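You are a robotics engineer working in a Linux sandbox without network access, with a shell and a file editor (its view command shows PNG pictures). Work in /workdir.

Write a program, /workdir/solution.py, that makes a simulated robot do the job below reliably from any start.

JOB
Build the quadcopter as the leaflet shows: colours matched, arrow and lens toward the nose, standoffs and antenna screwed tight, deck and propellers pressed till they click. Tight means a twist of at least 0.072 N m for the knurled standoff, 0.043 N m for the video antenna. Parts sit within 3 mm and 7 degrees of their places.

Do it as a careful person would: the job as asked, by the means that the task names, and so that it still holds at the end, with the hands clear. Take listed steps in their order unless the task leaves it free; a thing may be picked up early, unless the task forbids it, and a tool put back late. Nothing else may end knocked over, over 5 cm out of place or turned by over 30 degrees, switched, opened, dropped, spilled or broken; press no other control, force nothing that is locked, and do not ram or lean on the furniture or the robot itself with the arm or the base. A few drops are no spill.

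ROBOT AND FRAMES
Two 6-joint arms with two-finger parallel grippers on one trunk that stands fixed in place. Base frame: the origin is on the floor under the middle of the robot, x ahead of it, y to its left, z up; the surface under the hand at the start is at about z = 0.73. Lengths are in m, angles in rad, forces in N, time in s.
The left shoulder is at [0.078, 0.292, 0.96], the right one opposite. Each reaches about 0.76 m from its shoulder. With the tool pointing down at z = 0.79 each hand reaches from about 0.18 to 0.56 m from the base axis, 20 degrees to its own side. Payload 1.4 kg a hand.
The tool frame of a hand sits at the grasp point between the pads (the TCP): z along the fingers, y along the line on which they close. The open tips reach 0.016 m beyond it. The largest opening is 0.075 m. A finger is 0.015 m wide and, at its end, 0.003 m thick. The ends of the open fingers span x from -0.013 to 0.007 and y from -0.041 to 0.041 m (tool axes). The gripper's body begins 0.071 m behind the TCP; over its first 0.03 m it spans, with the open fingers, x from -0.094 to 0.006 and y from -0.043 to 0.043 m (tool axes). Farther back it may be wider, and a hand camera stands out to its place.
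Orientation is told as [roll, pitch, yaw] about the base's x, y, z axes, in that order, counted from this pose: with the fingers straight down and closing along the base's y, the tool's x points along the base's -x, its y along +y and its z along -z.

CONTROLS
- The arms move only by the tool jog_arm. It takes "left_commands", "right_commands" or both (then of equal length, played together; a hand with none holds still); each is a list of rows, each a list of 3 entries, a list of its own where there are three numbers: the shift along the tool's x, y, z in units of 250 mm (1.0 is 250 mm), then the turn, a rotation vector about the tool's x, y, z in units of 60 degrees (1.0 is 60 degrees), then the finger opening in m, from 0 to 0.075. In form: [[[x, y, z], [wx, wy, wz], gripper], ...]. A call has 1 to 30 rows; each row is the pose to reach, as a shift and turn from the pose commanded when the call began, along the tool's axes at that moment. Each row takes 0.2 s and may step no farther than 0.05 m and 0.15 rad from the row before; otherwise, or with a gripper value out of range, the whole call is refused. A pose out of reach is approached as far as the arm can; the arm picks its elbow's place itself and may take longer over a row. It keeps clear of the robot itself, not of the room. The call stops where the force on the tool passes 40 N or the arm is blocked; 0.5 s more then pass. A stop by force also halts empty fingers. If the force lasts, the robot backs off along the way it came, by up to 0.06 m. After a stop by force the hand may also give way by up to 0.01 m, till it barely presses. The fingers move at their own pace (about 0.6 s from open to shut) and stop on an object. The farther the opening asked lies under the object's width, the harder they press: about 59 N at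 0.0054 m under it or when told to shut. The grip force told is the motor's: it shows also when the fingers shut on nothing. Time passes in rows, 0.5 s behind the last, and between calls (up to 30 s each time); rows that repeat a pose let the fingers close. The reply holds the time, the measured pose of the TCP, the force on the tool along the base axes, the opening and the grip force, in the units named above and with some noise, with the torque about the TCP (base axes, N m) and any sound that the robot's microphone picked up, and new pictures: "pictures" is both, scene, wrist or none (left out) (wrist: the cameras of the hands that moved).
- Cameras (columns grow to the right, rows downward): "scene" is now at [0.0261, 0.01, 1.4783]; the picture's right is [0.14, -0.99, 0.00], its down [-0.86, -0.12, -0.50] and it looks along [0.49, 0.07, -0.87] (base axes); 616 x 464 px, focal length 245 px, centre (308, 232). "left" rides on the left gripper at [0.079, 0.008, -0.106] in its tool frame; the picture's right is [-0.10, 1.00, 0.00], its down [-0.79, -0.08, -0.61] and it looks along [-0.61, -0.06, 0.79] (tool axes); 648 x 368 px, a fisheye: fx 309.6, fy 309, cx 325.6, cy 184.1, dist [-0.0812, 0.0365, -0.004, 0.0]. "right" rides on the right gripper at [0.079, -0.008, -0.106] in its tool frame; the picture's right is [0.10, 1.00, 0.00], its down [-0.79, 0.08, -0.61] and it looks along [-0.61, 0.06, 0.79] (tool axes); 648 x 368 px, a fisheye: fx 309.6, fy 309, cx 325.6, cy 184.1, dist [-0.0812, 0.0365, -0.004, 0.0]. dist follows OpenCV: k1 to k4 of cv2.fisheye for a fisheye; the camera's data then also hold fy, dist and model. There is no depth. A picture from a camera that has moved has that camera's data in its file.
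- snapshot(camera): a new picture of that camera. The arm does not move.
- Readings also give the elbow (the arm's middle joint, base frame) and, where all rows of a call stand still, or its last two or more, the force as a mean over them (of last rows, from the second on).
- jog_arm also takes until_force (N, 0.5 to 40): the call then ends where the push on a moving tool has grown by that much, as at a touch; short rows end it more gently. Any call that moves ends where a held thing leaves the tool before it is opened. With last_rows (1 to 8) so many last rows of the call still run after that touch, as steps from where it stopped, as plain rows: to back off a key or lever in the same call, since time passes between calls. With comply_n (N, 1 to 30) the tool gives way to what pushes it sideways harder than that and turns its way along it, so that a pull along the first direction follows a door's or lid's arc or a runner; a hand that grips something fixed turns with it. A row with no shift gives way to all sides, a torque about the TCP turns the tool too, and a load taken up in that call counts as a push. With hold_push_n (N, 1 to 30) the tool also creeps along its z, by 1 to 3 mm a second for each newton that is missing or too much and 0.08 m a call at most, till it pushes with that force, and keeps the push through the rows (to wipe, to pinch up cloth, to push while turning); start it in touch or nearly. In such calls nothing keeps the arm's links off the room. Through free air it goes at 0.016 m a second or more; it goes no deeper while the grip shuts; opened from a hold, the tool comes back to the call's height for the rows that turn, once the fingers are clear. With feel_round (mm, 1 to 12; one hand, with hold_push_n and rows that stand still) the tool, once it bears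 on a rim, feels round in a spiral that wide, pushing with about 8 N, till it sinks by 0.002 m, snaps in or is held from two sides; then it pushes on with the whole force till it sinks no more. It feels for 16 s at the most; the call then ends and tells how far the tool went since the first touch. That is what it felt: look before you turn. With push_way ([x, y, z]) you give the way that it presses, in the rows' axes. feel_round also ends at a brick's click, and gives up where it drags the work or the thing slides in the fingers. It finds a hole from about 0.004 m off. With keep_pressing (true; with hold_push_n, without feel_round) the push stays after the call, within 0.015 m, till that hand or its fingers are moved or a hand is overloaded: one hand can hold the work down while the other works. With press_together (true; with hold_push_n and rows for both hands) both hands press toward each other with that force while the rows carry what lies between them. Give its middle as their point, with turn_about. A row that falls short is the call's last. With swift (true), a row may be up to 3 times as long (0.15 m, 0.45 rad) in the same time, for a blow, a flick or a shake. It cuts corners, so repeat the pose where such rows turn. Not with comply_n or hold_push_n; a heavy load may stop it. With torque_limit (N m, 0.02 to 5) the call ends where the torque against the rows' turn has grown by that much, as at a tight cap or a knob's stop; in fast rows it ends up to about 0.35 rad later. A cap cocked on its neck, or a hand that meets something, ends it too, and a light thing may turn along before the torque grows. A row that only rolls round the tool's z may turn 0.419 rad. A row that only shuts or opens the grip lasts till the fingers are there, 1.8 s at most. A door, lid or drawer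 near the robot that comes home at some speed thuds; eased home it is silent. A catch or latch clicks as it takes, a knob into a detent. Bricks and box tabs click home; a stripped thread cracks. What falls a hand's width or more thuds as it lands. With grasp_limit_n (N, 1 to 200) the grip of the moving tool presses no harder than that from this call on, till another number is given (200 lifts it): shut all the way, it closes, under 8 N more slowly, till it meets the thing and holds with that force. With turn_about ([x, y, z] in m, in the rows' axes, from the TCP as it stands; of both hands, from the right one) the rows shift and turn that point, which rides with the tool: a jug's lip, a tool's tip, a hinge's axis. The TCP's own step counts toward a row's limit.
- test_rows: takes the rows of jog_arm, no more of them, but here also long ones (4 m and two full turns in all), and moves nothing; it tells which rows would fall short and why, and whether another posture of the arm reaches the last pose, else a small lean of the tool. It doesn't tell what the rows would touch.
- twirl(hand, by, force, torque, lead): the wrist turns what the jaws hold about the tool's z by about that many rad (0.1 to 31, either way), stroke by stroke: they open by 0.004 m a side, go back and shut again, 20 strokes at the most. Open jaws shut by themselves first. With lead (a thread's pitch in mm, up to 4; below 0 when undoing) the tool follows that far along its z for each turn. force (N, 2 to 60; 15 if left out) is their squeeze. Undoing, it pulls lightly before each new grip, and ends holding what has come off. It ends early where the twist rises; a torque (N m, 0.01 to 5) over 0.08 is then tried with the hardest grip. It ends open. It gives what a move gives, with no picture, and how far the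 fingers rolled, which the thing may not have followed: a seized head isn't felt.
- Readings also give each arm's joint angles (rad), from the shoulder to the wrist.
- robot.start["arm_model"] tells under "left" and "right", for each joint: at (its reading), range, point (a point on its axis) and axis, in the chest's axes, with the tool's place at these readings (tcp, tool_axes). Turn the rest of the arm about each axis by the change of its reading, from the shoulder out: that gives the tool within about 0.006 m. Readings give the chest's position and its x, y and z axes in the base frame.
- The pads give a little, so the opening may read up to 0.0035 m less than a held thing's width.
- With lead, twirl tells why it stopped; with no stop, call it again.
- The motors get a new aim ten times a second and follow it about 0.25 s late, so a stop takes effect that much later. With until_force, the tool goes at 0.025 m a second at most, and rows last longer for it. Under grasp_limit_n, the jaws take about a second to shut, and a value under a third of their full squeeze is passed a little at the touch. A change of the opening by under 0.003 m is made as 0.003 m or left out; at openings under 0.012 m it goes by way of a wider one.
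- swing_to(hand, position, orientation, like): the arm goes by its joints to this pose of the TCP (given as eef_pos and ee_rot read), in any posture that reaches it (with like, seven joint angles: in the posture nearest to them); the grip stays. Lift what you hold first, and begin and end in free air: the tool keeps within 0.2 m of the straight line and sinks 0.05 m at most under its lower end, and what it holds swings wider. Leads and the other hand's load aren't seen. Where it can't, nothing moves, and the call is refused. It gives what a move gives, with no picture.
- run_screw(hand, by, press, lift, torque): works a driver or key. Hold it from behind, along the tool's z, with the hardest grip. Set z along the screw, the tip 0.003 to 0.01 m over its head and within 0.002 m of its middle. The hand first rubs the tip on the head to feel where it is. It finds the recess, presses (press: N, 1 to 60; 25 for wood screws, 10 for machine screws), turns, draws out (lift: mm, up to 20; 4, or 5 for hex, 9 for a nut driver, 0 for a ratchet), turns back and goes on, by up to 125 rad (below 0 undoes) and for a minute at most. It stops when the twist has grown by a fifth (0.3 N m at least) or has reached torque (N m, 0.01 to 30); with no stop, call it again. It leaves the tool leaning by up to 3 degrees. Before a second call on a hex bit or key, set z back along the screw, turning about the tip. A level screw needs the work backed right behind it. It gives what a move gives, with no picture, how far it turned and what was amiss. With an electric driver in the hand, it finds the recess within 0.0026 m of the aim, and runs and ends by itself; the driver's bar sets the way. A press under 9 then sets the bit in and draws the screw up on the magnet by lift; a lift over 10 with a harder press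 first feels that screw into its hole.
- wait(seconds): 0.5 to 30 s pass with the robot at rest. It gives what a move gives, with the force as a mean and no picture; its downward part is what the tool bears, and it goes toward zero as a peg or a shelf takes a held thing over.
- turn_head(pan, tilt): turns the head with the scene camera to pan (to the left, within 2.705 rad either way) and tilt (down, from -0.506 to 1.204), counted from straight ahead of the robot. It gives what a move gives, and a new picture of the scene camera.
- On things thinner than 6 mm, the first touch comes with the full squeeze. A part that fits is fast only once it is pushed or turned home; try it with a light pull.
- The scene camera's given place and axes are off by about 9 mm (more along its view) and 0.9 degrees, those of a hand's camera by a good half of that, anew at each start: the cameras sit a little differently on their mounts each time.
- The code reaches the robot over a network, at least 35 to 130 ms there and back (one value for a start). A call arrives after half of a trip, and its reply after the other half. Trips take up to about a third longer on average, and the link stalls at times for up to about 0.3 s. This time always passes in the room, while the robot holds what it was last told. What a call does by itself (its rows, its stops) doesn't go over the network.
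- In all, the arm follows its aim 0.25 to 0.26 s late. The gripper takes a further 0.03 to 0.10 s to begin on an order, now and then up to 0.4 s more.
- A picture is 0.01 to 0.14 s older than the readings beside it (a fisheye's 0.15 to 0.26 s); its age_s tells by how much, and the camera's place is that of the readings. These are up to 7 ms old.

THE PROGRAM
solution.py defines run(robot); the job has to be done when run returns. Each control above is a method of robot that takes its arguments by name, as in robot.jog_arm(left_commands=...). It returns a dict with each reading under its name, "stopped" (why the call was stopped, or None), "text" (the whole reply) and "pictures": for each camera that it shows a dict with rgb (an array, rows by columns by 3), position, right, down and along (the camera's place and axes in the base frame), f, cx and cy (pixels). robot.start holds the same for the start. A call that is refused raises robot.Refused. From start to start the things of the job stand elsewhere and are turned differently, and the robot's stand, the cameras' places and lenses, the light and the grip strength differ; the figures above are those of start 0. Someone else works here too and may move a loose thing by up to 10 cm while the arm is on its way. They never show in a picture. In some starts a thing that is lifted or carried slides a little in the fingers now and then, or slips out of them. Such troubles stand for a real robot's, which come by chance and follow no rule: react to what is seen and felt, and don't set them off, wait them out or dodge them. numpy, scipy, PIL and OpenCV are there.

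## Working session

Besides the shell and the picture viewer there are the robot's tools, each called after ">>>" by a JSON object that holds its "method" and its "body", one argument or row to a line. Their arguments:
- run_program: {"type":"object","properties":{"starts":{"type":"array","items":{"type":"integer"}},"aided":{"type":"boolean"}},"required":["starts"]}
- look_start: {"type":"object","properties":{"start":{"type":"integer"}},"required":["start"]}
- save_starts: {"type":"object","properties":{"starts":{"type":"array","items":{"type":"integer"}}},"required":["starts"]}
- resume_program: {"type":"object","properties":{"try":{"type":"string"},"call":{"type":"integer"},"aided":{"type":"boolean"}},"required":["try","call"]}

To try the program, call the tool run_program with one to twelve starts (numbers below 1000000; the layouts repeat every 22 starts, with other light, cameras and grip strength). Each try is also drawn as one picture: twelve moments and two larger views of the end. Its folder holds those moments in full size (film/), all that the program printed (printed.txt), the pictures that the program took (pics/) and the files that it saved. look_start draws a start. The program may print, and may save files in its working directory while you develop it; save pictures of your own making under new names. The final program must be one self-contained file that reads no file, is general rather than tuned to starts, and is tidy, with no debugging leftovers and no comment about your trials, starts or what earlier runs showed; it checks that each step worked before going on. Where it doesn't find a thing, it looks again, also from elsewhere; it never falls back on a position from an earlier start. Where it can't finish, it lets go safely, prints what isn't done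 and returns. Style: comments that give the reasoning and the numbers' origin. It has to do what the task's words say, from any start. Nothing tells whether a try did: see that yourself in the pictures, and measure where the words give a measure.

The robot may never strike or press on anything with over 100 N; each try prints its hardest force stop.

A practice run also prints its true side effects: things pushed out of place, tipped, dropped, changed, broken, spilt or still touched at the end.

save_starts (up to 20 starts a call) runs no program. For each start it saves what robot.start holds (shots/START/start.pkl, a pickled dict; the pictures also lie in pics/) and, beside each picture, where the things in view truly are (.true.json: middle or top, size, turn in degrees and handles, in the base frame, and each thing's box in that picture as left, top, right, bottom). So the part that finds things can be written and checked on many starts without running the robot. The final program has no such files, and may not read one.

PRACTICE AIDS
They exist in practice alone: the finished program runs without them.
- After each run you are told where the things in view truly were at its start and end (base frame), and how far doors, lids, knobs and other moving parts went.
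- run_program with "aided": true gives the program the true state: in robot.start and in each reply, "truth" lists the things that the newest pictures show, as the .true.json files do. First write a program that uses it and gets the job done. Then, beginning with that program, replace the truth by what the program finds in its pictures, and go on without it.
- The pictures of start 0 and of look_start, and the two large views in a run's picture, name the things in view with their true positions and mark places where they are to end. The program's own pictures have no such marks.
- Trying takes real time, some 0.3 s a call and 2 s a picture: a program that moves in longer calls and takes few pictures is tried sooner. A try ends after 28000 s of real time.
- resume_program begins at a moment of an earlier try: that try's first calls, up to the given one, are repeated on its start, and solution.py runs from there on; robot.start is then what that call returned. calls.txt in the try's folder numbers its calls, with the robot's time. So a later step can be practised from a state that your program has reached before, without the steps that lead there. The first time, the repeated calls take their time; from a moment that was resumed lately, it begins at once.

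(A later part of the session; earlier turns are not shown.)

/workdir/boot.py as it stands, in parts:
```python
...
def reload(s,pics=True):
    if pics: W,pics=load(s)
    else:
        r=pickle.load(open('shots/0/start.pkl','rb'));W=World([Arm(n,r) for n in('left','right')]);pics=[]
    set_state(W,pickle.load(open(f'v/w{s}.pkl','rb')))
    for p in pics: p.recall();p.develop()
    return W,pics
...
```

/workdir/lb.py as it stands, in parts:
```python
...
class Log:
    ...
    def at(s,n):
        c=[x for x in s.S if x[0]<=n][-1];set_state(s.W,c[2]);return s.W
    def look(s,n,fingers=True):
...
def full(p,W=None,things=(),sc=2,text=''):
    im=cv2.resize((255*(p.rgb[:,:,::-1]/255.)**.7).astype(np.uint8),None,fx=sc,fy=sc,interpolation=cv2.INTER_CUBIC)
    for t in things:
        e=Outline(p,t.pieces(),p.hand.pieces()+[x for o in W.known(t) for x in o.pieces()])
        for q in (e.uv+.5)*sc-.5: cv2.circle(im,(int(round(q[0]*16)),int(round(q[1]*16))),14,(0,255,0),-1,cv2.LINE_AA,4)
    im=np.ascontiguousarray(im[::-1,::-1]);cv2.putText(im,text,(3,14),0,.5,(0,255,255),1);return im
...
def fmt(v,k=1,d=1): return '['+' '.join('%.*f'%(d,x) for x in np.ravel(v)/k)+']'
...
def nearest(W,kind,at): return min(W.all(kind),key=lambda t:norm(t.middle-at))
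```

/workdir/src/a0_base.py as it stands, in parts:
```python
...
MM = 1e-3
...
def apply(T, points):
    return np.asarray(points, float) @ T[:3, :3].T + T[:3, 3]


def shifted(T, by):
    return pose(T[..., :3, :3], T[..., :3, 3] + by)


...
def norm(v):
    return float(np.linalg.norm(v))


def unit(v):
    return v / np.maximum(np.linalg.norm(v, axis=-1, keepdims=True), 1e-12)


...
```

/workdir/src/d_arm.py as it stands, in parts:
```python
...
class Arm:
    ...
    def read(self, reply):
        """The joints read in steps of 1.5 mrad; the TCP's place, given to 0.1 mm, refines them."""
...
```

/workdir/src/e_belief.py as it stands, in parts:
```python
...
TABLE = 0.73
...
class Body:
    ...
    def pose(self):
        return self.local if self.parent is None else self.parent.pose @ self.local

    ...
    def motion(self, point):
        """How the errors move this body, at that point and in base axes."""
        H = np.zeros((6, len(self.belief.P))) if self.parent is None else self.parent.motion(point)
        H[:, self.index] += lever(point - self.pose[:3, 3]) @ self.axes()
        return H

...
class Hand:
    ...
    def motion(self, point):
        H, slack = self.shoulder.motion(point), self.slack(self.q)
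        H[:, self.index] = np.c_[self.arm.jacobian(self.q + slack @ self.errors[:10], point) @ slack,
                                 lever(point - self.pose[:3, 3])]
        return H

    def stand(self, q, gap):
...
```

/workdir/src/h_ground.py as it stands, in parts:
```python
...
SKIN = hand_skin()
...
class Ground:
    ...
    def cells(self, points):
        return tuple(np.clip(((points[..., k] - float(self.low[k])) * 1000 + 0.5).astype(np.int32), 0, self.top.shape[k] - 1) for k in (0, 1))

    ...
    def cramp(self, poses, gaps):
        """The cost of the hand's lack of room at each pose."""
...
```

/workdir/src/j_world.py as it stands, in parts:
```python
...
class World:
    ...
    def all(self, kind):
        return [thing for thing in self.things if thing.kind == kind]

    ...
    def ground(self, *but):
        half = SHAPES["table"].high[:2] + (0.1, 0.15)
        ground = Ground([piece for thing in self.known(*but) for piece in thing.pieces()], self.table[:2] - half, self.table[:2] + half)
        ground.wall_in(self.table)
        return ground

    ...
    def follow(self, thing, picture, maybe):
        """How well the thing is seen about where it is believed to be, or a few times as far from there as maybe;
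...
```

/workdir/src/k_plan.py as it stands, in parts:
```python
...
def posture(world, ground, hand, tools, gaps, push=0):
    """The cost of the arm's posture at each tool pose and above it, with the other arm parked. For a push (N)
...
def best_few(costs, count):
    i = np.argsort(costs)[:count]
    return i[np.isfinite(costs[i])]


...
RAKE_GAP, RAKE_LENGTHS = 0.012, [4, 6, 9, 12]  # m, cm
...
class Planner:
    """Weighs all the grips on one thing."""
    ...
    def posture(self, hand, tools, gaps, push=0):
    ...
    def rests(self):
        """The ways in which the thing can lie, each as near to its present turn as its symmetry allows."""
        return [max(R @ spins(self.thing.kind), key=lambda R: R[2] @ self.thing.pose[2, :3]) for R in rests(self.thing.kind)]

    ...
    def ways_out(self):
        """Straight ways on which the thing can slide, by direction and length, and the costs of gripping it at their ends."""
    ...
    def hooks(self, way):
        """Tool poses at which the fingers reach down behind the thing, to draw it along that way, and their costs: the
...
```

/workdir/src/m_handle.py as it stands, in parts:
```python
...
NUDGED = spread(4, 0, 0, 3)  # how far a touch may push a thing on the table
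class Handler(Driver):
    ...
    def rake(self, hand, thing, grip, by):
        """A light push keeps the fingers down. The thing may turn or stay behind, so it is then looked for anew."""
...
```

View /workdir/v/a.png

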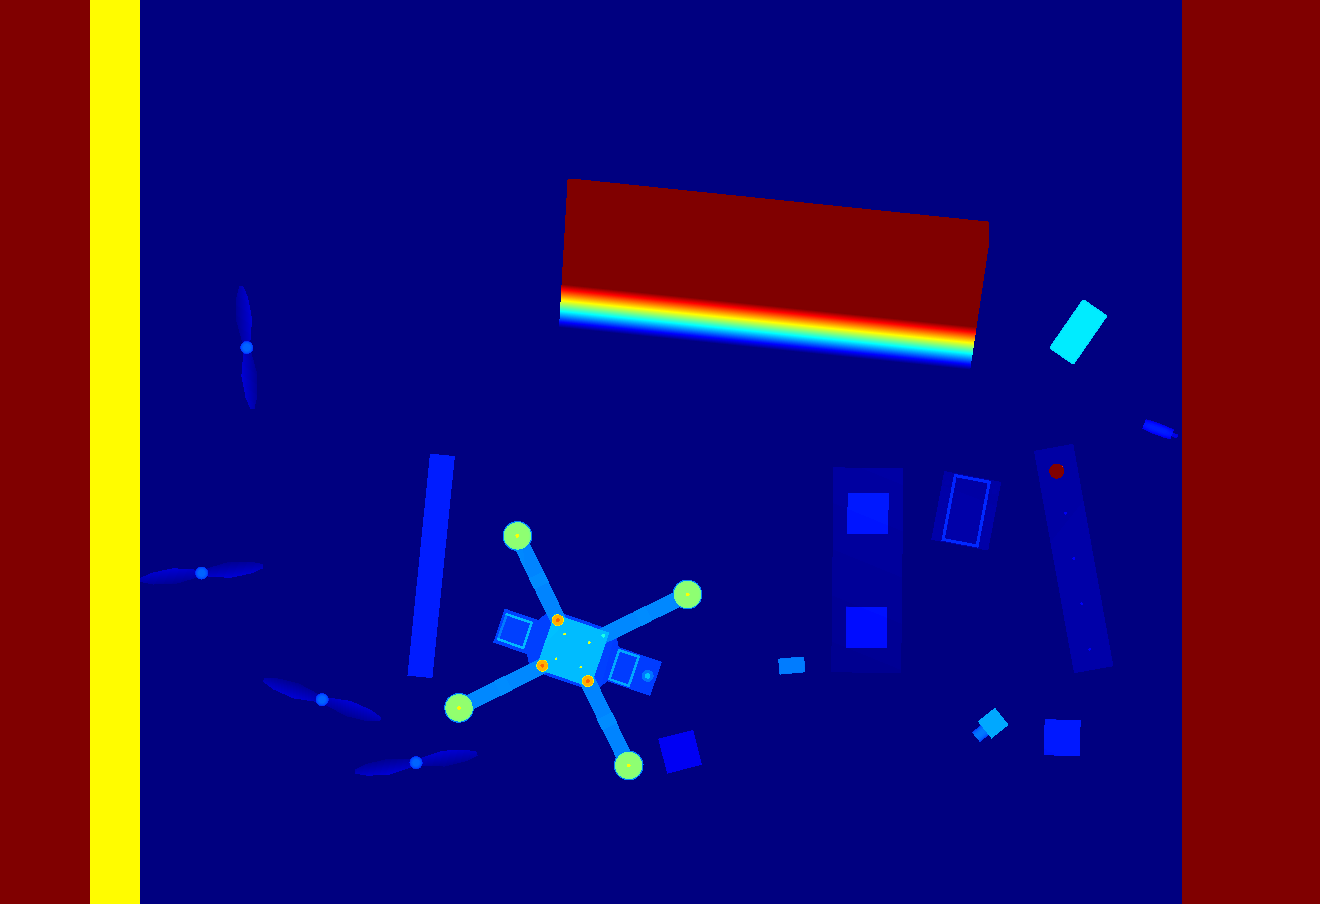

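```bash
cd /workdir && cat > e1.py <<'EOF'
exec(open('lb.py').read())
L=Log('020_114')
W=L.at(584)
print(fmt(W.table,MM))
t=nearest(W,'standoff',np.array([.663,-.426,.736]))
P=Planner(W,t);self=P
print(P.rake().cost)
ways,onward=P.ways_out()
for k in best_few(onward.min(axis=1), 7):
    tools, awkward = self.hooks(unit(ways[k, 0]))
    hand=W.hands[1]
    cost = awkward + self.posture(hand, tools, np.full(len(tools), RAKE_GAP))
    i = best_few(cost, 1000)
    cost = cost[i] + self.ground.cramp(tools[i], RAKE_GAP)
    for T, first in list(zip(tools[i[best_few(cost, 15)]], np.sort(cost)))[:4]:
        path = shifted(T, np.outer(np.arange(1, 13) * 0.01, unit(ways[k, 0])))
        print(k,'%.1f'%first,fmt(T[:3,3],MM,0),'z',fmt(T[:3,2],1,2),'x',fmt(T[:3,0],1,2),fmt(posture(self.world, self.ground, hand, path, RAKE_GAP),1,0),fmt(self.ground.cramp(path, RAKE_GAP),1,0))
W2,_=reload(48,False);print(fmt(W2.table,MM),[fmt(t.middle,MM,0) for t in W2.all('standoff')])
EOF
./py e1.py; ./py t6.py 48; grep -n "SLIDE\|slid" runs/020_start114/log.txt;  grep -n "plan standoff" runs/020_start114/log.txt | head -12; grep -n "table" src/j_world.py src/g_find.py
```

```text
[642.0 75.0 730.0]
inf
7 4.4 [672 -428 750] z [0.51 -0.51 -0.69] x [-0.85 -0.15 -0.51] [0 0 0 0 0 0 0 0 0 0 0 0] [2 inf inf inf inf inf inf inf inf 4 4 1]
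7 5.8 [670 -427 751] z [0.51 -0.51 -0.69] x [-0.85 -0.15 -0.51] [0 0 0 0 0 0 0 0 0 0 0 0] [2 inf inf inf inf inf inf inf inf 7 4 1]
7 6.8 [672 -427 750] z [0.56 -0.56 -0.62] x [-0.81 -0.19 -0.56] [0 0 0 0 0 0 0 0 0 0 0 0] [4 inf inf inf inf inf inf inf inf inf 4 1]
7 7.5 [670 -427 751] z [0.56 -0.56 -0.62] x [-0.81 -0.19 -0.56] [0 0 0 0 0 0 0 0 0 0 0 0] [inf inf inf inf inf inf inf inf inf inf 2 1]
6 10.4 [665 -428 755] z [0.56 -0.56 -0.62] x [-0.81 -0.19 -0.56] [0 0 0 0 0 0 0 0 0 0 0 0] [inf inf inf inf inf inf inf inf inf 7 2 0]
6 10.7 [666 -430 754] z [0.51 -0.51 -0.69] x [-0.85 -0.15 -0.51] [0 0 0 0 0 0 0 0 0 0 0 0] [4 7 inf inf inf inf inf inf inf inf 4 1]
6 12.9 [664 -428 755] z [0.51 -0.51 -0.69] x [-0.85 -0.15 -0.51] [0 0 0 0 0 0 0 0 0 0 0 0] [4 inf inf inf inf inf inf inf inf inf 2 1]
6 16.1 [663 -427 756] z [0.56 -0.56 -0.62] x [-0.81 -0.19 -0.56] [0 0 0 0 0 0 0 0 0 0 0 0] [inf inf inf inf inf inf inf inf inf 7 1 0]
4 24.2 [665 -427 757] z [0.22 -0.81 -0.54] x [0.58 0.56 -0.59] [1 1 1 inf inf inf inf inf inf inf inf inf] [inf inf inf inf inf inf inf inf inf inf inf 1]
5 14.4 [670 -428 753] z [0.22 -0.81 -0.54] x [0.58 0.56 -0.59] [1 1 1 1 inf inf inf inf inf inf inf inf] [inf inf inf inf inf inf inf inf inf inf inf inf]
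5 18.7 [662 -430 757] z [0.51 -0.51 -0.69] x [-0.85 -0.15 -0.51] [0 0 0 0 0 0 0 0 0 0 0 0] [4 inf inf inf inf inf inf inf inf inf inf inf]
5 19.4 [661 -429 757] z [0.56 -0.56 -0.62] x [-0.81 -0.19 -0.56] [0 0 0 0 0 0 0 0 0 0 0 0] [inf inf inf inf inf inf inf inf inf inf inf inf]
5 20.3 [662 -429 756] z [0.39 -0.68 -0.62] x [-0.83 0.02 -0.56] [0 0 0 0 0 0 0 0 0 0 0 0] [inf inf inf inf inf inf inf inf inf inf inf inf]
2 18.7 [655 -425 755] z [0.22 -0.81 -0.54] x [0.58 0.56 -0.59] [1 1 1 inf inf inf inf inf inf inf inf inf] [inf inf inf inf inf inf inf inf inf inf inf inf]
2 20.5 [652 -430 758] z [0.51 -0.51 -0.69] x [-0.85 -0.15 -0.51] [0 0 0 0 inf inf inf inf inf inf inf inf] [2 inf inf inf 7 inf inf inf 7 4 inf inf]
2 21.5 [656 -424 756] z [0.22 -0.81 -0.54] x [0.58 0.56 -0.59] [1 1 2 inf inf inf inf inf inf inf inf inf] [inf inf inf inf inf inf inf inf inf inf inf inf]
1 13.1 [640 -430 750] z [0.51 -0.51 -0.69] x [-0.85 -0.15 -0.51] [0 0 0 0 inf inf inf inf inf inf inf inf] [7 4 inf inf 4 1 4 inf inf inf inf inf]
1 13.9 [642 -429 751] z [0.51 -0.51 -0.69] x [-0.85 -0.15 -0.51] [0 0 0 0 inf inf inf inf inf inf inf inf] [7 4 inf inf 4 1 4 inf inf inf inf inf]
1 15.0 [644 -429 752] z [0.51 -0.51 -0.69] x [-0.85 -0.15 -0.51] [0 0 0 1 inf inf inf inf inf inf inf inf] [7 4 inf inf 2 1 7 inf inf inf inf inf]
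1 16.6 [646 -428 754] z [0.51 -0.51 -0.69] x [-0.85 -0.15 -0.51] [0 0 0 1 inf inf inf inf inf inf inf inf] [4 4 inf inf 2 2 4 inf inf inf inf inf]
[639.0 69.0 730.0] ['[337 -92 736]', '[466 -227 736]', '[453 -426 736]', '[659 -427 736]']
48 standoff (0.66 -0.43 r0.612 wall 14) inf -> r 60 lean 46 roll -31 by [-37.  15.] 3.3s tip z 5.7 rise[0, 2, 3, 4, 6, 3]
708:836 1604  SLIDE battery [763 -345 744] by [0 40 0] right lean 57 roll 36
717:852 1629  slid [2 12 -0]
721:854 1640  SLIDE battery [766 -333 743] by [-83 -34 0] right lean 57 roll 57
730:872 1672  slid [-58 -25 0]
813:966 1832  SLIDE blue propeller [747 488 739] by [-111 -46 0] left lean 52 roll -52
822:980 1862  slid [-98 -38 -0]
179:210 335  plan standoff [340 -91 736] right lean 45 cost 15.4 to None [360 -100 730] pad [3.3 -3.3 27.0] w 12
192:230 373  plan standoff [361 -99 748] left lean 0 cost 2.8 to 0 [472 173 754] pad [1.3 0.7 30.3] w 12
261:337 591  plan standoff [469 -226 736] right lean 0 cost 19.5 to None [365 -127 736] pad [-3.3 -3.3 14.1] w 12
274:356 623  plan standoff [359 -113 736] right lean 38 cost 12.2 to None [410 10 730] pad [-3.3 -3.3 16.7] w 12
294:375 654  plan standoff [411 11 748] left lean 0 cost 2.7 to 15 [429 191 754] pad [1.3 -0.8 30.3] w 12
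346:454 834  plan standoff [456 -426 736] right lean 38 cost 38.9 to None [377 -105 736] pad [0.0 -6.1 18.0] w 36
359:474 875  plan standoff [359 -110 736] left lean 37 cost 13.8 to None [410 10 730] pad [3.3 -3.3 14.1] w 12
379:494 918  plan standoff [409 12 748] left lean 0 cost 2.7 to 13 [413 144 754] pad [-0.7 1.3 30.3] w 12
447:584 1104  plan standoff [663 -426 736] left lean 90 cost inf to 0 [458 131 754] pad [0.0 0.0 6.3] w 12
450:584 1104  plan standoff [663 -426 736] left lean 90 cost inf to 0 [458 131 754] pad [0.0 0.0 6.3] w 12
453:584 1104  plan standoff [663 -426 736] left lean 90 cost inf to 0 [458 131 754] pad [0.0 0.0 6.3] w 12
456:584 1104  plan standoff [663 -426 736] left lean 90 cost inf to 0 [458 131 754] pad [0.0 0.0 6.3] w 12
src/j_world.py:27:        self.table = self.site = None
src/j_world.py:39:        half = SHAPES["table"].high[:2] + (0.1, 0.15)
src/j_world.py:40:        ground = Ground([piece for thing in self.known(*but) for piece in thing.pieces()], self.table[:2] - half, self.table[:2] + half)
src/j_world.py:41:        ground.wall_in(self.table)
src/j_world.py:182:        """The pose on the table, raised onto what is known to lie there."""
src/j_world.py:201:        """Turns a standoff end for end if its stud is at the other one. The steel has nearly the table's colour, but
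src/j_world.py:230:        """How far the thing would have to rise and tip to rest on the bare table."""
src/j_world.py:242:        """A thing that seems to rest on the bare table in one of its stable ways does so exactly."""
src/j_world.py:271:        self.table = chart.table()
src/j_world.py:272:        chart.bound(self.table)
src/j_world.py:296:        chart.bound(self.table)
src/g_find.py:4:# Finding things: the pictures are laid over each other on a chart of the table,
src/g_find.py:28:    """For each paint seen from above, and for the table around: points on it, their levels, and its weight."""
src/g_find.py:83:    def bound(self, table):
src/g_find.py:84:        """How far each cell is from the table's rim, or from where no hand reaches."""
src/g_find.py:85:        half = SHAPES["table"].high
src/g_find.py:86:        self.inside = np.minimum.reduce([self.x - table[0] + half[0], 0.83 - self.x, half[1] - np.abs(self.y - table[1])])
src/g_find.py:122:    def table(self):
src/g_find.py:123:        """The middle of the table's top. Its sides are where its colour is inside but not outside; toward the
src/g_find.py:124:        robot the floor may be as bright as the table, but it is bluer."""
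src/g_find.py:126:        side = np.r_[np.full(6, -1.0), np.ones(6), np.zeros(int(SHAPES["table"].high[1] / CELL) - 6)]
src/g_find.py:130:        return np.array([near + SHAPES["table"].high[0], y, TABLE])
```

```bash
cd /workdir && ./lq 020_126 30 135 170 | grep -v " fit "; echo; ./lq 020_123 915 950 170 | grep -v " fit "
```

```text
32 found clamp plate 0.00
32 STEP red arm cpu 26
32 plan power board [380 10 734] right lean 0 cost 5.2 to None [450 -290 730] pad [0.0 0.0 9.9] w 36
38 descended 1 [-1.2 -1.1 -2.4] F [-2.1 -0.8 0.7]
39 gripped, gap 35.2 of 36.0
44 descended 1 [-1.5 0.4 2.0] F [-2.1 0.2 2.9]
49 plan frame [293 -29 745] left lean 0 cost 2.1 to 0 [370 20 730] pad [0.0 0.0 17.3] w 64
56 descended 1 [0.4 -0.1 0.4] F [0.8 -0.1 0.9]
57 gripped, gap 62.8 of 64.0
58 STOP stopped in row 4 (left hand): the held thing left the tool; the commanded pose is now the measured one
59 TROUBLE the frame has slipped out
59 STEP red arm cpu 37
61 look_at [292 -29 790]
71 missing ['clamp plate']
71 plan frame [289 -24 745] right lean 0 cost 2.1 to 0 [370 20 730] pad [0.0 0.0 17.3] w 64
76 descended 1 [0.5 -0.9 -1.8] F [0.3 0.3 0.9]
77 gripped, gap 63.2 of 64.0
78 STOP stopped in row 4 (right hand): the held thing left the tool; the commanded pose is now the measured one
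79 TROUBLE the frame has slipped out
79 STEP red arm cpu 48
81 look_at [288 -24 790]
87 missing ['clamp plate']
87 plan frame [290 -24 745] right lean 0 cost 2.1 to 0 [370 20 730] pad [0.0 0.0 17.3] w 64
92 descended 2 [-0.2 -0.6 -0.0] F [0.4 -0.3 -1.1]
93 gripped, gap 62.8 of 64.0
98 descended 1 [-0.1 -1.2 1.1] F [-1.6 -0.3 2.5]
103 plan red arm [350 154 748] left lean 16 cost 3.2 to 0 [370 20 730] pad [62.8 0.0 20.6] w 16
109 descended 1 [-1.2 2.4 -1.4] F [-0.7 -0.1 0.8]
110 gripped, gap 15.2 of 15.9
112 STOP stopped in row 11 (left hand): the held thing left the tool; the commanded pose is now the measured one
112 TROUBLE stopped in row 11 (left hand): the held thing left the tool; the commanded pose is now the measured one
112 STEP red arm cpu 63
114 look_at [394 131 816]
124 sits False [-49.9 190.6 -5.8][-5.6 -5.4 -0.4]
124 missing ['clamp plate']
124 plan red arm [375 157 748] left lean 15 cost 3.2 to 0 [370 20 730] pad [62.8 0.0 20.6] w 16
129 descended 1 [-2.5 1.4 -0.9] F [-0.9 -0.2 0.3]
130 gripped, gap 15.2 of 15.9
134 off seat [-0.6 1.6 35.9][0.5 0.1 -0.1]

917 descended 1 [-1.6 -1.3 2.7] F [-0.3 -1.1 2.8]
922 plan battery [338 -10 744] left lean 8 cost 1.8 to 0 [427 170 787] pad [0.0 6.5 21.5] w 30
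928 descended 1 [-0.6 0.0 1.1] F [0.0 0.1 1.4]
929 gripped, gap 29.5 of 30.0
931 STOP stopped in row 5 (left hand): the held thing left the tool; the commanded pose is now the measured one
931 TROUBLE stopped in row 5 (left hand): the held thing left the tool; the commanded pose is now the measured one
931 STEP battery cpu 152
932 look_at [347 66 848]
941 sits False [-58.2 -123.1 -57.0][-0.3 -0.3 -55.6]
941 missing []
941 plan battery [369 47 744] left lean 15 cost 2.2 to 0 [427 170 787] pad [0.0 13.0 21.5] w 30
945 descended 1 [-0.0 1.0 -1.5] F [-0.3 -0.1 1.2]
946 gripped, gap 29.5 of 30.0
950 off seat [0.6 1.4 27.0][0.2 0.5 0.5]
```

```bash
cd /workdir && ./py t6.py 44 45 46 47 48 49 57 58 59 60 61 62 50 51 52 53 54 55 78 63 2>&1 | sed -E 's/ [0-9.]+s tip[^|]*//g' | cut -c1-700
```

```text
44 
45 
46 
47 receiver (0.76 -0.39 r0.703 wall 99) inf -> r 10 lean 57 roll 57 by [-85.  85.]
48 standoff (0.66 -0.43 r0.612 wall 14) inf -> r 60 lean 46 roll -31 by [-37.  15.]
49 
57 
58 
59 
60 camera (0.66 -0.43 r0.611 wall 51) inf -> r 8 lean 46 roll -46 by [-42.  42.]
61 battery (0.51 -0.40 r0.464 wall 34) inf -> r 19 lean 10 roll -7 by [-90.   0.]
62 
50 controller (0.76 -0.40 r0.710 wall 178) inf -> r 23 lean 52 roll 52 by [-64. -64.]| standoff (0.37 -0.56 r0.403 wall 24) 14 -> r 5 lean 37 roll -37 by [-15.  37.]
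51 standoff (0.74 -0.28 r0.679 wall 154) inf -> r 14 lean 46 roll -46 by [-55.  23.]
52 board (0.74 -0.48 r0.704 wall 66) inf -> r 29 lean 57 roll 57 by [-42.  42.]| standoff (0.46 -0.51 r0.451 wall 32) 11 -> r 10 lean 46 roll -31 by [-55.  23.]| standoff (0.33 -0.53 r0.352 wall 14) 16 -> r 10 lean 37 roll -37 by [-42.  42.]
53 standoff (0.68 -0.30 r0.625 wall 142) 12 -> r 10 lean 37 roll -37 by [-111.   46.]
54 
55 
78 controller (0.76 -0.37 r0.703 wall 219) inf -> r 12 lean 52 roll -52 by [-85.  85.]
63 
```

```bash
cd /workdir && cat src/j_world.py; cat ed.py
```

```text
# ---------------------------------------------------------------------------
# What is known of the hands and the things.
# ---------------------------------------------------------------------------

STILL = np.zeros((6, 6))


def evidence(S, information, pull):
    """The log likelihood of a measurement of errors with the covariance S."""
    A = np.eye(6) + S @ information
    return (pull @ np.linalg.solve(A, S @ pull) - np.linalg.slogdet(A)[1]) / 2


def spins(kind):
    """The turns about its z that leave a thing the same."""
    return rot_z(np.linspace(0, 2 * np.pi, SYMMETRY.get(kind, 1), endpoint=False))


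class World:
    def __init__(self, arms):
        self.belief = Belief()
        self.hands = [Hand(self.belief, arm) for arm in arms]
        self.things = [Thing(self.belief, kind) for kind, count in KINDS.items() for _ in range(count)]
        self.frame, self.leaflet = self.all("frame")[0], Thing(self.belief, "leaflet")
        self.table = self.site = None

    def all(self, kind):
        return [thing for thing in self.things if thing.kind == kind]

    def known(self, *but):
        return [thing for thing in self.things + [self.leaflet] if thing.found and thing not in but]

    def other(self, hand):
        return self.hands[hand is self.hands[0]]

    def ground(self, *but):
        half = SHAPES["table"].high[:2] + (0.1, 0.15)
        ground = Ground([piece for thing in self.known(*but) for piece in thing.pieces()], self.table[:2] - half, self.table[:2] + half)
        ground.wall_in(self.table)
        return ground

    def fit(self, body, picture, pieces, others, slack, maybe=STILL, least=GOOD):
        """Fits the pieces, which move with the body, and takes the result in if it is good.
        maybe: how far the body would have gone if something has moved it."""
        T = body.pose
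        H = body.motion(T[:3, 3]) - picture.hand.camera.motion(T[:3, 3])
        S = H @ self.belief.P @ H.T
        fit = Fit(picture, pieces, others, T, S + slack + maybe)
        if fit.quality > least:
            # Shapes and lenses aren't exact, however many edge points there are. The outline's size
            # is only true to half a pixel, which for a small thing leaves its distance and its tilt open.
            sight, off = fit.edges.points.mean(axis=0) - picture.eye, 0.5 / norm(fit.edges.uv.std(axis=0))
            floor = spread(0.1, 0.1, *[max(0.25, 0.7 * off / DEG)] * 2)
            floor[:3, :3] += np.outer(sight, sight) * max(0.004, off) ** 2
            middle = lever(T[:3, 3] - fit.edges.points.mean(axis=0))
            floor = middle @ floor @ middle.T
            less = np.linalg.inv(np.eye(6) + fit.information @ floor)
            measured = less @ fit.information, less @ fit.pull
            fit.shifted = evidence(S + maybe, *measured) > evidence(S, *measured) + 1.5
            if fit.shifted:
                body.loosen(maybe)
            self.belief.update(H, *measured)
        return fit

    def observe_fingers(self, picture):
        picture.recall()
        hand = picture.hand
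        others = [piece for thing in self.known() if norm(thing.middle - hand.pose[:3, 3]) < 0.12 for piece in thing.pieces()]
        return self.fit(hand, picture, hand.pieces()[:2], hand.pieces()[2:] + others, spread(0.5, 0.5, 0.1, 0.1))

    def find_fingers(self, hand, pictures):
        """A camera may sit 20 mm off along its view, and a fit that starts 10 mm off holds on to one finger only."""
        before, tries = self.belief.save(), []
        for along in np.arange(-21, 22, 7) * MM:
            self.belief.restore(before)
            hand.camera.local = hand.camera.local @ pose(None, (0, 0, along))
            tries.append((sum(self.observe_fingers(picture).quality for picture in pictures) - abs(along), self.belief.save()))
        self.belief.restore(max(tries, key=lambda entry: entry[0])[1])

    def observe(self, thing, picture, maybe=STILL, least=GOOD):
        """The frame is fitted along with what is built on it, save the arms and propellers, which have play."""
        picture.recall()
        along = [other for other in self.load(thing) if not other.kind.startswith(("red", "blue"))]
        near = [other for other in self.known(thing, *along)
                if norm(other.middle - thing.middle) < other.shape.radius + thing.shape.radius + 0.06]
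        others = [piece for body in near + [picture.hand] for piece in body.pieces()] + picture.beside
        pieces = [piece for body in [thing] + along for piece in body.pieces()]
        return self.fit(thing, picture, pieces, others, spread(0.5, 0.5, 0.3, 0.3), maybe, least)

    def follow(self, thing, picture, maybe):
        """How well the thing is seen about where it is believed to be, or a few times as far from there as maybe;
        0 if it isn't. Close to the expected place a poorer fit will do."""
        before = self.belief.save()
        quality = self.observe(thing, picture, maybe, FAIR).quality
        if quality < GOOD + 0.05:
            near = self.belief.save()
            self.belief.restore(before)
            farther = self.observe(thing, picture, 12 * maybe).quality
            if farther > max(quality + 0.04, GOOD):
                return farther
            self.belief.restore(near)
        return quality * (quality > FAIR)

    def views(self, thing, pictures):
        """The pictures that show most of the thing from near enough, the best first."""
        points = apply(thing.pose, thing.shape.points[thing.shape.rank < 40 / len(thing.shape.rank)])
        worth = []
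        for picture in pictures:
            picture.recall()
            uv = picture.project(points[None])
            share = (picture.lens.shows(uv) * sample(picture.free(), uv, cv2.INTER_NEAREST)).mean()
            distance = norm(picture.eye - thing.middle)
            worth.append(share / distance ** 2 if share > 0.45 and distance < 0.55 + thing.shape.radius else 0)
        return [pictures[i] for i in np.argsort(worth)[::-1] if worth[i]]

    def appraise(self, thing, T, covariance, pictures):
        """Tries the thing at T, and tells how well the best of these pictures bear that out."""
        thing.put(thing.parent, T, covariance)
        views = self.views(thing, pictures)[:3] if len(pictures) > 1 else pictures
        qualities = sorted(self.observe(thing, picture).quality for picture in views)[-2:]
        return np.mean(qualities) if qualities else 0.0

    def choose(self, thing, poses, covariance, pictures, sure=1.0, least=GOOD):
        """Puts the thing at the one of these poses that the pictures show best, if any is good."""
        before, best, quality = self.belief.save(), None, least
        for T in poses:
            self.belief.restore(before)
            appraised = self.appraise(thing, T, covariance, pictures)
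            if appraised > quality:
                best, quality = self.belief.save(), appraised
            if quality > sure:
                break
        self.belief.restore(best or before)
        return quality if best else 0.0

    def load(self, thing):
        """What is built on the thing."""
        return [other for other in self.known() if other.built] if thing is self.frame else []

    def whole(self, thing):
        """The thing's shape with all that is built on it."""
        parts = [(other.shape, inv(thing.pose) @ other.pose) for other in self.load(thing)]
        solids = [turned(solid, T[:3, :3], T[:3, 3] / MM) for shape, T in parts for solid in shape.solids]
        return Shape(thing.shape.solids + solids, 8) if solids else thing.shape

    def search(self, thing, chart, turns, least, count=8):
        """Looks all over the chart for the thing, lying in one of the given ways. The best places are kept as hints."""
        pictures, known, shape = [view[0] for view in chart.views], self.known(thing, *self.load(thing)), self.whole(thing)
        places = sorted((place for R in turns for place in chart.places(thing.kind, shape, R, known, count)), key=lambda place: -place[0])
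        poses = [T for score, T in places[:count] if score > places[0][0] - 0.2]
        thing.attach(None)
        several, before, ranked = len(pictures) > 1, self.belief.save(), []
        covariance = spread(3, 3, 3, max(4, 0.2 / thing.shape.radius)) if several else spread(20, 0.5, 0.7, 6)
        if thing.kind in FIXED:
            covariance = spread(5, 0.7, 0.1, 3)
        for T in poses:
            ranked.append((self.appraise(thing, self.onto_others(thing, T, known), covariance, pictures) - thing.doubt(), thing.pose))
            self.belief.restore(before)
            if ranked[-1][0] > SURE + 0.04:
                break
        ranked.sort(key=lambda entry: -entry[0])
        best, quality, merit = None, 0.0, 0.0
        for appraised, T in ranked[:3 if least < SURE and several else 1]:
            for variants in (self.turns_of, self.leans_of)[:1 + (several and thing.kind not in FIXED)]:
                if appraised > 0.3 and quality <= SURE and (variants == self.turns_of or appraised < SURE):
                    self.belief.restore(before)
                    appraised = self.choose(thing, [T] + variants(thing, T), covariance, pictures, 1.0, 0.3)
                    T = thing.pose
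            if appraised > max(least, merit + thing.doubt()) and quality <= SURE:
                best, quality, merit = self.belief.save(), appraised, appraised - thing.doubt()
        self.belief.restore(best or before)
        thing.hints = [apply(T, thing.shape.middle) for _, T in ranked[:2]]
        if best:
            thing.quality, thing.found, thing.stud = quality, True, 0.0
            if thing.kind == "standoff":
                self.tell_ends(thing, self.views(thing, pictures)[:5])
        return thing.found

    def onto_others(self, thing, T, others):
        """The pose on the table, raised onto what is known to lie there."""
        x, y, _ = apply(T, thing.shape.points[thing.shape.rank < 60 / len(thing.shape.rank)]).T
        near = [other for other in others if norm(other.middle - T[:3, 3]) < other.shape.radius + 2 * thing.shape.radius]
        tops = np.max([TABLE + 0 * x] + [heights(other.shape, other.pose, x, y)[0] for other in near], axis=0)
        return T if thing.kind in FIXED or thing is self.frame else raised(T, np.percentile(tops, 60) - TABLE)

    def turns_of(self, thing, T):
        n, centre = TURNS.get(thing.kind, 1), pose(None, apply(T, thing.shape.middle))
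        angles = np.arange(1, n) * 2 * np.pi / n / SYMMETRY.get(thing.kind, 1)
        return [centre @ pose(rot_z(a)) @ inv(centre) @ T for a in angles]

    def leans_of(self, thing, T):
        """Poses with one side, or all of it, up on something about 10 mm high, and poses rolled about its x."""
        lean, middle = 0.008 / thing.shape.radius, apply(T, thing.shape.middle)
        turns = [rot_of(lean * np.array([np.cos(a), np.sin(a), 0])) @ T[:3, :3] for a in np.arange(6) * np.pi / 3]
        turns += [T[:3, :3] @ rot_x(a * DEG) for a in (-36, -18, 18, 36) if thing.kind.endswith(("arm", "propeller"))]
        return [raised(T, 0.009)] + [shifted(resting(thing.shape, R), (*middle[:2], TABLE)) for R in turns]

    def tell_ends(self, standoff, pictures):
        """Turns a standoff end for end if its stud is at the other one. The steel has nearly the table's colour, but
        from the side it is a ridge, and on the end face it is brighter than the brass, where the bore is darker."""
        middle, axis = apply(standoff.pose, (0, 0, 0.015)), standoff.pose[:3, 2]
        for picture in pictures:
            picture.recall()
            sight = middle - picture.eye
            for way in (1, -1):
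                along, across = way * np.array([15, 17, 18, 19, 20]) * MM, np.array([-1, 0, 1, -4.3, -3.5, 3.5, 4.3]) * MM
                points = middle + along[:, None, None] * axis + across[:, None] * unit(np.cross(axis, sight))
                colour = sample(picture.colour, picture.project(points))
                ridge, facing = colour[:, :3].mean(axis=1) - colour[:, 3:].mean(axis=1), -way * axis @ unit(sight)
                signs = (np.clip(facing / 0.4, 0, 1) * ridge[0, 0]
                         + max(1 - abs(facing) / 0.5, 0) * (np.abs(ridge[1:, 0]) - 2 * ridge[1:, 2]).mean())
                standoff.stud += way * np.clip(signs, -0.3, 0.3) * 0.3 / norm(sight)
        if standoff.stud < 0:
            standoff.stud *= -1
            standoff.local = standoff.local @ pose(rot_y(np.pi), (0, 0, 0.03))

    def overlapping(self, thing):
        """The other things that are over or under this one."""
        x, y, _ = apply(thing.pose, thing.shape.points[thing.shape.rank < 150 / len(thing.shape.rank)]).T
        return [other for other in self.known(thing, *self.load(thing)) if norm(other.middle - thing.middle) < other.shape.radius + thing.shape.radius
                and (heights(other.shape, other.pose, x, y)[0] > 0).any()]

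    def bottom(self, thing):
        """The height of the thing's underside beneath its middle."""
        return TABLE - self.unrest(thing)[0]

    def unrest(self, thing):
        """How far the thing would have to rise and tip to rest on the bare table."""
        T = thing.pose
        downs = np.vstack([spins(thing.kind) @ -R[2] for R in rests(thing.kind)])
        down = downs[np.argmin(downs @ T[2, :3])]
        height = ((thing.shape.corners - thing.shape.middle) @ down).max()
        return np.r_[TABLE + height - thing.middle[2], vector_of(swing(T[:3, :3] @ down, -UP))[:2]]

    def propped(self, thing):
        """Whether a loose thing seems to lie on something that isn't known."""
        return thing.kind not in FIXED and not thing.built and self.bottom(thing) > TABLE + 0.003 and not self.overlapping(thing)

    def lay(self, thing):
        """A thing that seems to rest on the bare table in one of its stable ways does so exactly."""
        miss = self.unrest(thing)
        H, noise = thing.motion(thing.middle)[2:5], np.diag(np.array([0.3 * MM, 0.3 * DEG, 0.3 * DEG]) ** 2)
        if miss @ np.linalg.solve(H @ self.belief.P @ H.T + 9 * noise, miss) < 20 and not self.overlapping(thing):
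            self.belief.update(H, np.linalg.inv(noise), np.linalg.solve(noise, miss))

    def calibrate(self, pictures):
        """Sets the hands' errors by things that are easy to tell and lie flat, found in single pictures."""
        for hand in self.hands:
            own, cells = [picture for picture in pictures if picture.hand is hand], []
            for picture in own:
                picture.recall()
                cells.append(picture.small[picture.bare(0.33, 0.62, 0.42)])
            cells = np.vstack(cells)
            hand.white = np.median(cells / cells.mean(axis=1, keepdims=True), axis=0).astype(np.float32)
            self.find_fingers(hand, [picture.develop() for picture in own[:2]])
        for picture in pictures:
            self.observe_fingers(picture.develop())
            chart, seen = None, 0
            for thing in sorted(self.things, key=lambda thing: not thing.found):
                if thing.found:
                    seen += bool(self.views(thing, [picture])) and self.observe(thing, picture).quality > GOOD
                elif thing.kind in LANDMARKS and seen < 3:
                    chart = chart or Chart([picture], picture.eye[:2] - (0.15, 0.33), picture.eye[:2] + (0.4, 0.33))
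                    seen += self.search(thing, chart, rests(thing.kind)[:1], GOOD + 0.04, 1)

    def take_stock(self, pictures):
        self.calibrate(pictures)
        chart = Chart(pictures)
        self.table = chart.table()
        chart.bound(self.table)
        for thing in self.things:
            thing.found, thing.quality = False, 0.0
        self.leaflet.put(None, find_leaflet(pictures), STILL)
        self.leaflet.found = True
        self.gather(self.things, chart)

    def gather(self, things, chart):
        """Looks for these things. Sure finds come first, so that no poorer look-alike takes their places.
        One that was seen before may have fallen and lie in any way."""
        for least in (SURE, GOOD + 0.04):
            for thing in things:
                ways = rests(thing.kind)
                usual, fallen = [ways[thing.kind == "standoff"]], thing.quality and thing is not self.frame
                if not thing.found and (least == SURE or not fallen):
                    self.search(thing, chart, usual, least)
                if not thing.found and fallen:
                    self.search(thing, chart, ways, least, 12)
        for thing in things:
            if thing.found:
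                self.lay(thing)

    def review(self, pictures, chart):
        """Checks the loose things that the pictures show, and looks for all that are missing."""
        chart.bound(self.table)
        doubted = []
        for thing in self.known():
            views = self.views(thing, pictures)[:3] if thing.kind not in FIXED and not thing.built else []
            if len(views) > 1 and not sum(self.follow(thing, picture, NUDGED) for picture in views):
                thing.found = False
                doubted.append(thing)
        self.gather([thing for thing in self.things if not thing.found and thing.kind not in FIXED], chart)
        for thing in doubted:  # what isn't seen anywhere else may just be hidden
            thing.found = True
def sub(f,a,b):
    f=f if '.' in f else [x for x in __import__('glob').glob('/workdir/src/%s_*.py'%f)][0]
    s=open(f).read();assert s.count(a)==1,(f,s.count(a),a);open(f,'w').write(s.replace(a,b))
def between(f,a,z,b):
    "replace from a up to (not including) z"
    f=f if '.' in f else [x for x in __import__('glob').glob('/workdir/src/%s_*.py'%f)][0]
    s=open(f).read();assert s.count(a)==1,(f,s.count(a),a);i=s.index(a);j=s.index(z,i+1) if z else len(s);open(f,'w').write(s[:i]+b+s[j:])
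```

```bash
cd /workdir && cat > e1.py <<'EOF'
exec(open('lb.py').read())
L=Log('020_111')
for n0,n in ((464,468),(471,476),(479,483),(504,506),(521,524),(643,647)):
    W,h,p=L.look(n0)
    t=min((t for t in W.all('standoff') if not t.built),key=lambda t:norm(t.middle-h.pose[:3,3]))
    W.follow(t,p,NUDGED)
    for x in W.hands: x.arm.read(L.C[n][2]);x.stand(x.arm.q,x.arm.gap)
    sk=apply(h.pose,SKIN[:,:3]+np.outer(SKIN[:,3],(0,h.gap/2,0)));g=W.ground(t)
    c=sk[:,2]-TABLE-g.top[g.cells(sk)]*1e-4
    far=SKIN[:,4]>.03
    i=c.argmin();j=np.flatnonzero(far)[c[far].argmin()]
    print(n,h.name,'tip',fmt(c[i],MM),fmt(SKIN[i,:4],MM,0),'far',fmt(c[j],MM),fmt(SKIN[j,:3],MM,0),'z',fmt(h.pose[:3,2],1,2),'x',fmt(h.pose[:3,0],1,2),'q',fmt(h.q,1,2),'F',fmt(h.arm.force),'M',fmt(h.arm.torque,1,2))
    H=h.motion(h.pose[:3,3]);print('   sd',fmt(np.sqrt(np.diag(H@W.belief.P@H.T))[:3],MM),'read z %.1f belief z %.1f'%(L.C[n][2][h.name+'_eef_pos'][2]/MM,h.pose[2,3]/MM))
print([np.round(R[2],2) for R in rests('antenna')])
EOF
./py e1.py; cat src/e_belief.py | sed -n 60,188p
```

```text
468 right tip [4.4] [-95 20 -53 1000] far [4.4] [-95 20 -53] z [0.61 -0.16 -0.78] x [0.75 -0.20 0.63] q [1.25 1.32 0.84 0.91 2.27 -1.62] F [-1.9 1.1 4.2] M [0.08 0.19 0.07]
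   sd [1.1 1.0 0.8] read z 764.6 belief z 752.9
476 right tip [4.6] [-95 20 -53 1000] far [4.6] [-95 20 -53] z [0.61 -0.16 -0.78] x [0.75 -0.20 0.63] q [1.27 1.33 0.83 0.93 2.27 -1.61] F [-1.2 -5.9 4.1] M [0.07 0.07 0.06]
   sd [1.1 0.9 0.8] read z 764.6 belief z 752.7
483 right tip [5.5] [-95 -20 -53 -1000] far [5.5] [-95 -20 -53] z [0.60 -0.16 -0.78] x [0.76 -0.19 0.62] q [1.27 1.34 0.80 0.95 2.26 -1.61] F [-1.4 -2.6 3.9] M [0.03 0.11 0.07]
   sd [1.1 0.9 0.8] read z 765.2 belief z 753.2
506 left tip [5.2] [-7 -0 16 -1000] far [30.0] [-26 -1 -9] z [0.00 0.00 -1.00] x [-0.97 0.26 -0.00] q [0.46 0.68 1.89 0.52 1.55 0.16] F [1.2 1.0 1.1] M [0.02 0.03 -0.02]
   sd [1.0 0.8 0.7] read z 751.2 belief z 751.2
524 left tip [0.8] [-7 -0 16 -1000] far [2.3] [-95 -20 -53] z [-0.15 -0.59 -0.79] x [-0.20 -0.77 0.61] q [-0.28 1.06 1.45 0.94 1.00 0.90] F [-1.0 -0.5 0.8] M [-0.02 0.03 0.00]
   sd [1.1 0.9 0.7] read z 747.4 belief z 747.8
647 left tip [2.5] [-7 -0 16 -1000] far [4.3] [-95 -20 -53] z [-0.43 -0.42 -0.80] x [-0.56 -0.56 0.60] q [0.37 1.01 1.57 0.82 0.95 1.03] F [-0.2 0.8 0.4] M [0.02 0.05 0.00]
   sd [0.9 0.9 0.7] read z 751.1 belief z 749.6
[array([0., 0., 1.]), array([-0.71,  0.71,  0.03]), array([ 0.,  0., -1.])]
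    """Something rigid that stands in the room (parent None) or is carried by another body."""

    def __init__(self, belief, parent, local, covariance):
        self.belief, self.parent, self.local = belief, parent, local
        self.index = belief.enter(self, covariance)

    @property
    def pose(self):
        return self.local if self.parent is None else self.parent.pose @ self.local

    def correct(self, step):
        self.local = moved(self.local, step)

    def axes(self):
        return np.eye(6) if self.parent is None else twice(self.parent.pose[:3, :3])

    def motion(self, point):
        """How the errors move this body, at that point and in base axes."""
        H = np.zeros((6, len(self.belief.P))) if self.parent is None else self.parent.motion(point)
        H[:, self.index] += lever(point - self.pose[:3, 3]) @ self.axes()
        return H

    def attach(self, parent):
        T = self.pose
        H = self.motion(T[:3, 3]) - (0 if parent is None else parent.motion(T[:3, 3]))
        self.parent, self.local = parent, T if parent is None else inv(parent.pose) @ T
        self.belief.transform(self.index, self.axes().T @ H)

    def loosen(self, covariance):
        """It may have moved by that much, in base axes."""
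        self.belief.P[self.index, self.index] += self.axes().T @ covariance @ self.axes()

    def put(self, parent, T, covariance):
        """Forgets what was known of the pose."""
        self.parent, self.local = parent, T if parent is None else inv(parent.pose) @ T
        self.belief.P[self.index] = 0
        self.belief.P[:, self.index] = 0
        self.loosen(covariance)


class Thing(Body):
    def __init__(self, belief, kind):
        super().__init__(belief, None, np.eye(4), np.zeros((6, 6)))
        self.kind, self.shape = kind, SHAPES[kind]
        self.found = self.built = self.fast = False  # fast: also pressed or screwed home, where that is asked
        self.quality = self.stud = self.turned = 0.0
        self.hints, self.missed, self.place = [], [], None

    @property
    def middle(self):
        return apply(self.pose, self.shape.middle)

    def pieces(self):
        return [(self.shape, self.pose)]

    def miss(self):
        """It isn't where it was believed to be."""
        self.found = False
        self.missed.append(self.middle)

    def doubt(self):
        """What counts against its present place: a look-alike may lie where it was missed before."""
        return 0.08 * any(norm(self.middle - at) < 0.012 for at in self.missed)


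# The hand cameras' nominal mounts, as the task gives them.
def mount_of(side):
    R = rot_z(-side * 5.6 * DEG) @ rot_y(-37.75 * DEG) @ rot_z(np.pi / 2)
    return pose(R, (0.0795, -side * 0.0078, -0.106))


class Hand:
    """Where a hand truly is. Its arm's readings leave out the joints' zeros, how they bend under
    the arm's weight, the shoulder's true place, and a little sway that changes with the posture.
    The sizes of these come from comparing pictures of known things with the readings."""

    BENDING = np.array([0.0009, 0.003, 0.017, 0.010])  # rad for each N m, joints 2 to 5
    DOUBT = np.diag(np.r_[np.array([0.4, 0.4, 0.4, 2, 1.5, 2]) * DEG, 0.0003, 0.001, 0.008, 0.008] ** 2)
    SWAY = spread(0.6, 0.6, 0.2, 0.2)

    def __init__(self, belief, arm):
        self.belief, self.arm, self.name = belief, arm, arm.name
        self.shoulder = Body(belief, None, pose(rot_y(-0.016), arm.base), spread(5, 4, 0.15, 0))
        self.errors = np.r_[np.zeros(6), self.BENDING, np.zeros(6)]
        self.index = belief.enter(self, block_diag(self.DOUBT, self.SWAY))
        self.q, self.gap = arm.q, arm.gap
        self.correct(0)
        self.camera = Body(belief, self, mount_of(arm.side), spread(4.5, 4.5, 0.4, 0.4))
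        self.white = self.held = None

    def correct(self, step):
        self.errors = self.errors + step
        self.pose = self.pose_at(self.q)

    def slack(self, q):
        """How the errors change the joint angles."""
        return np.c_[np.eye(6), np.diag(self.arm.loads(q))[:, 1:5]]

    def offsets(self, q):
        return self.errors[:6] + self.arm.loads(q) * np.r_[0, self.errors[6:10], 0]

    def pose_at(self, q):
        T = self.arm.forward(q + self.offsets(q))
        return moved(self.shoulder.local @ shifted(T, -self.arm.base), self.errors[10:])

    def joints_for(self, T):
        """The readings at which the tool is truly at T."""
        q = self.arm.inverse(shifted(inv(self.shoulder.local) @ moved(T, -self.errors[10:]), self.arm.base))
        return q - self.offsets(q - self.offsets(q))

    def motion(self, point):
        H, slack = self.shoulder.motion(point), self.slack(self.q)
        H[:, self.index] = np.c_[self.arm.jacobian(self.q + slack @ self.errors[:10], point) @ slack,
                                 lever(point - self.pose[:3, 3])]
        return H

    def stand(self, q, gap):
        travel = norm(q - self.q)
        self.q, self.gap = q, gap
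        keep = np.exp(-travel / 3 - (travel / 0.6) ** 2)
        sway = slice(self.index.stop - 6, self.index.stop)
        self.belief.P[sway] *= keep
        self.belief.P[:, sway] *= keep
        self.belief.P[sway, sway] += (1 - keep ** 2) * self.SWAY
        self.correct(np.r_[np.zeros(10), (keep - 1) * self.errors[10:]])

    def pieces(self):
        fingers = [(shape, self.pose @ pose(None, (0, side * self.gap / 2, 0))) for shape, side in zip(FINGERS, (1, -1))]
        return fingers + [(PALM, self.pose)]
```

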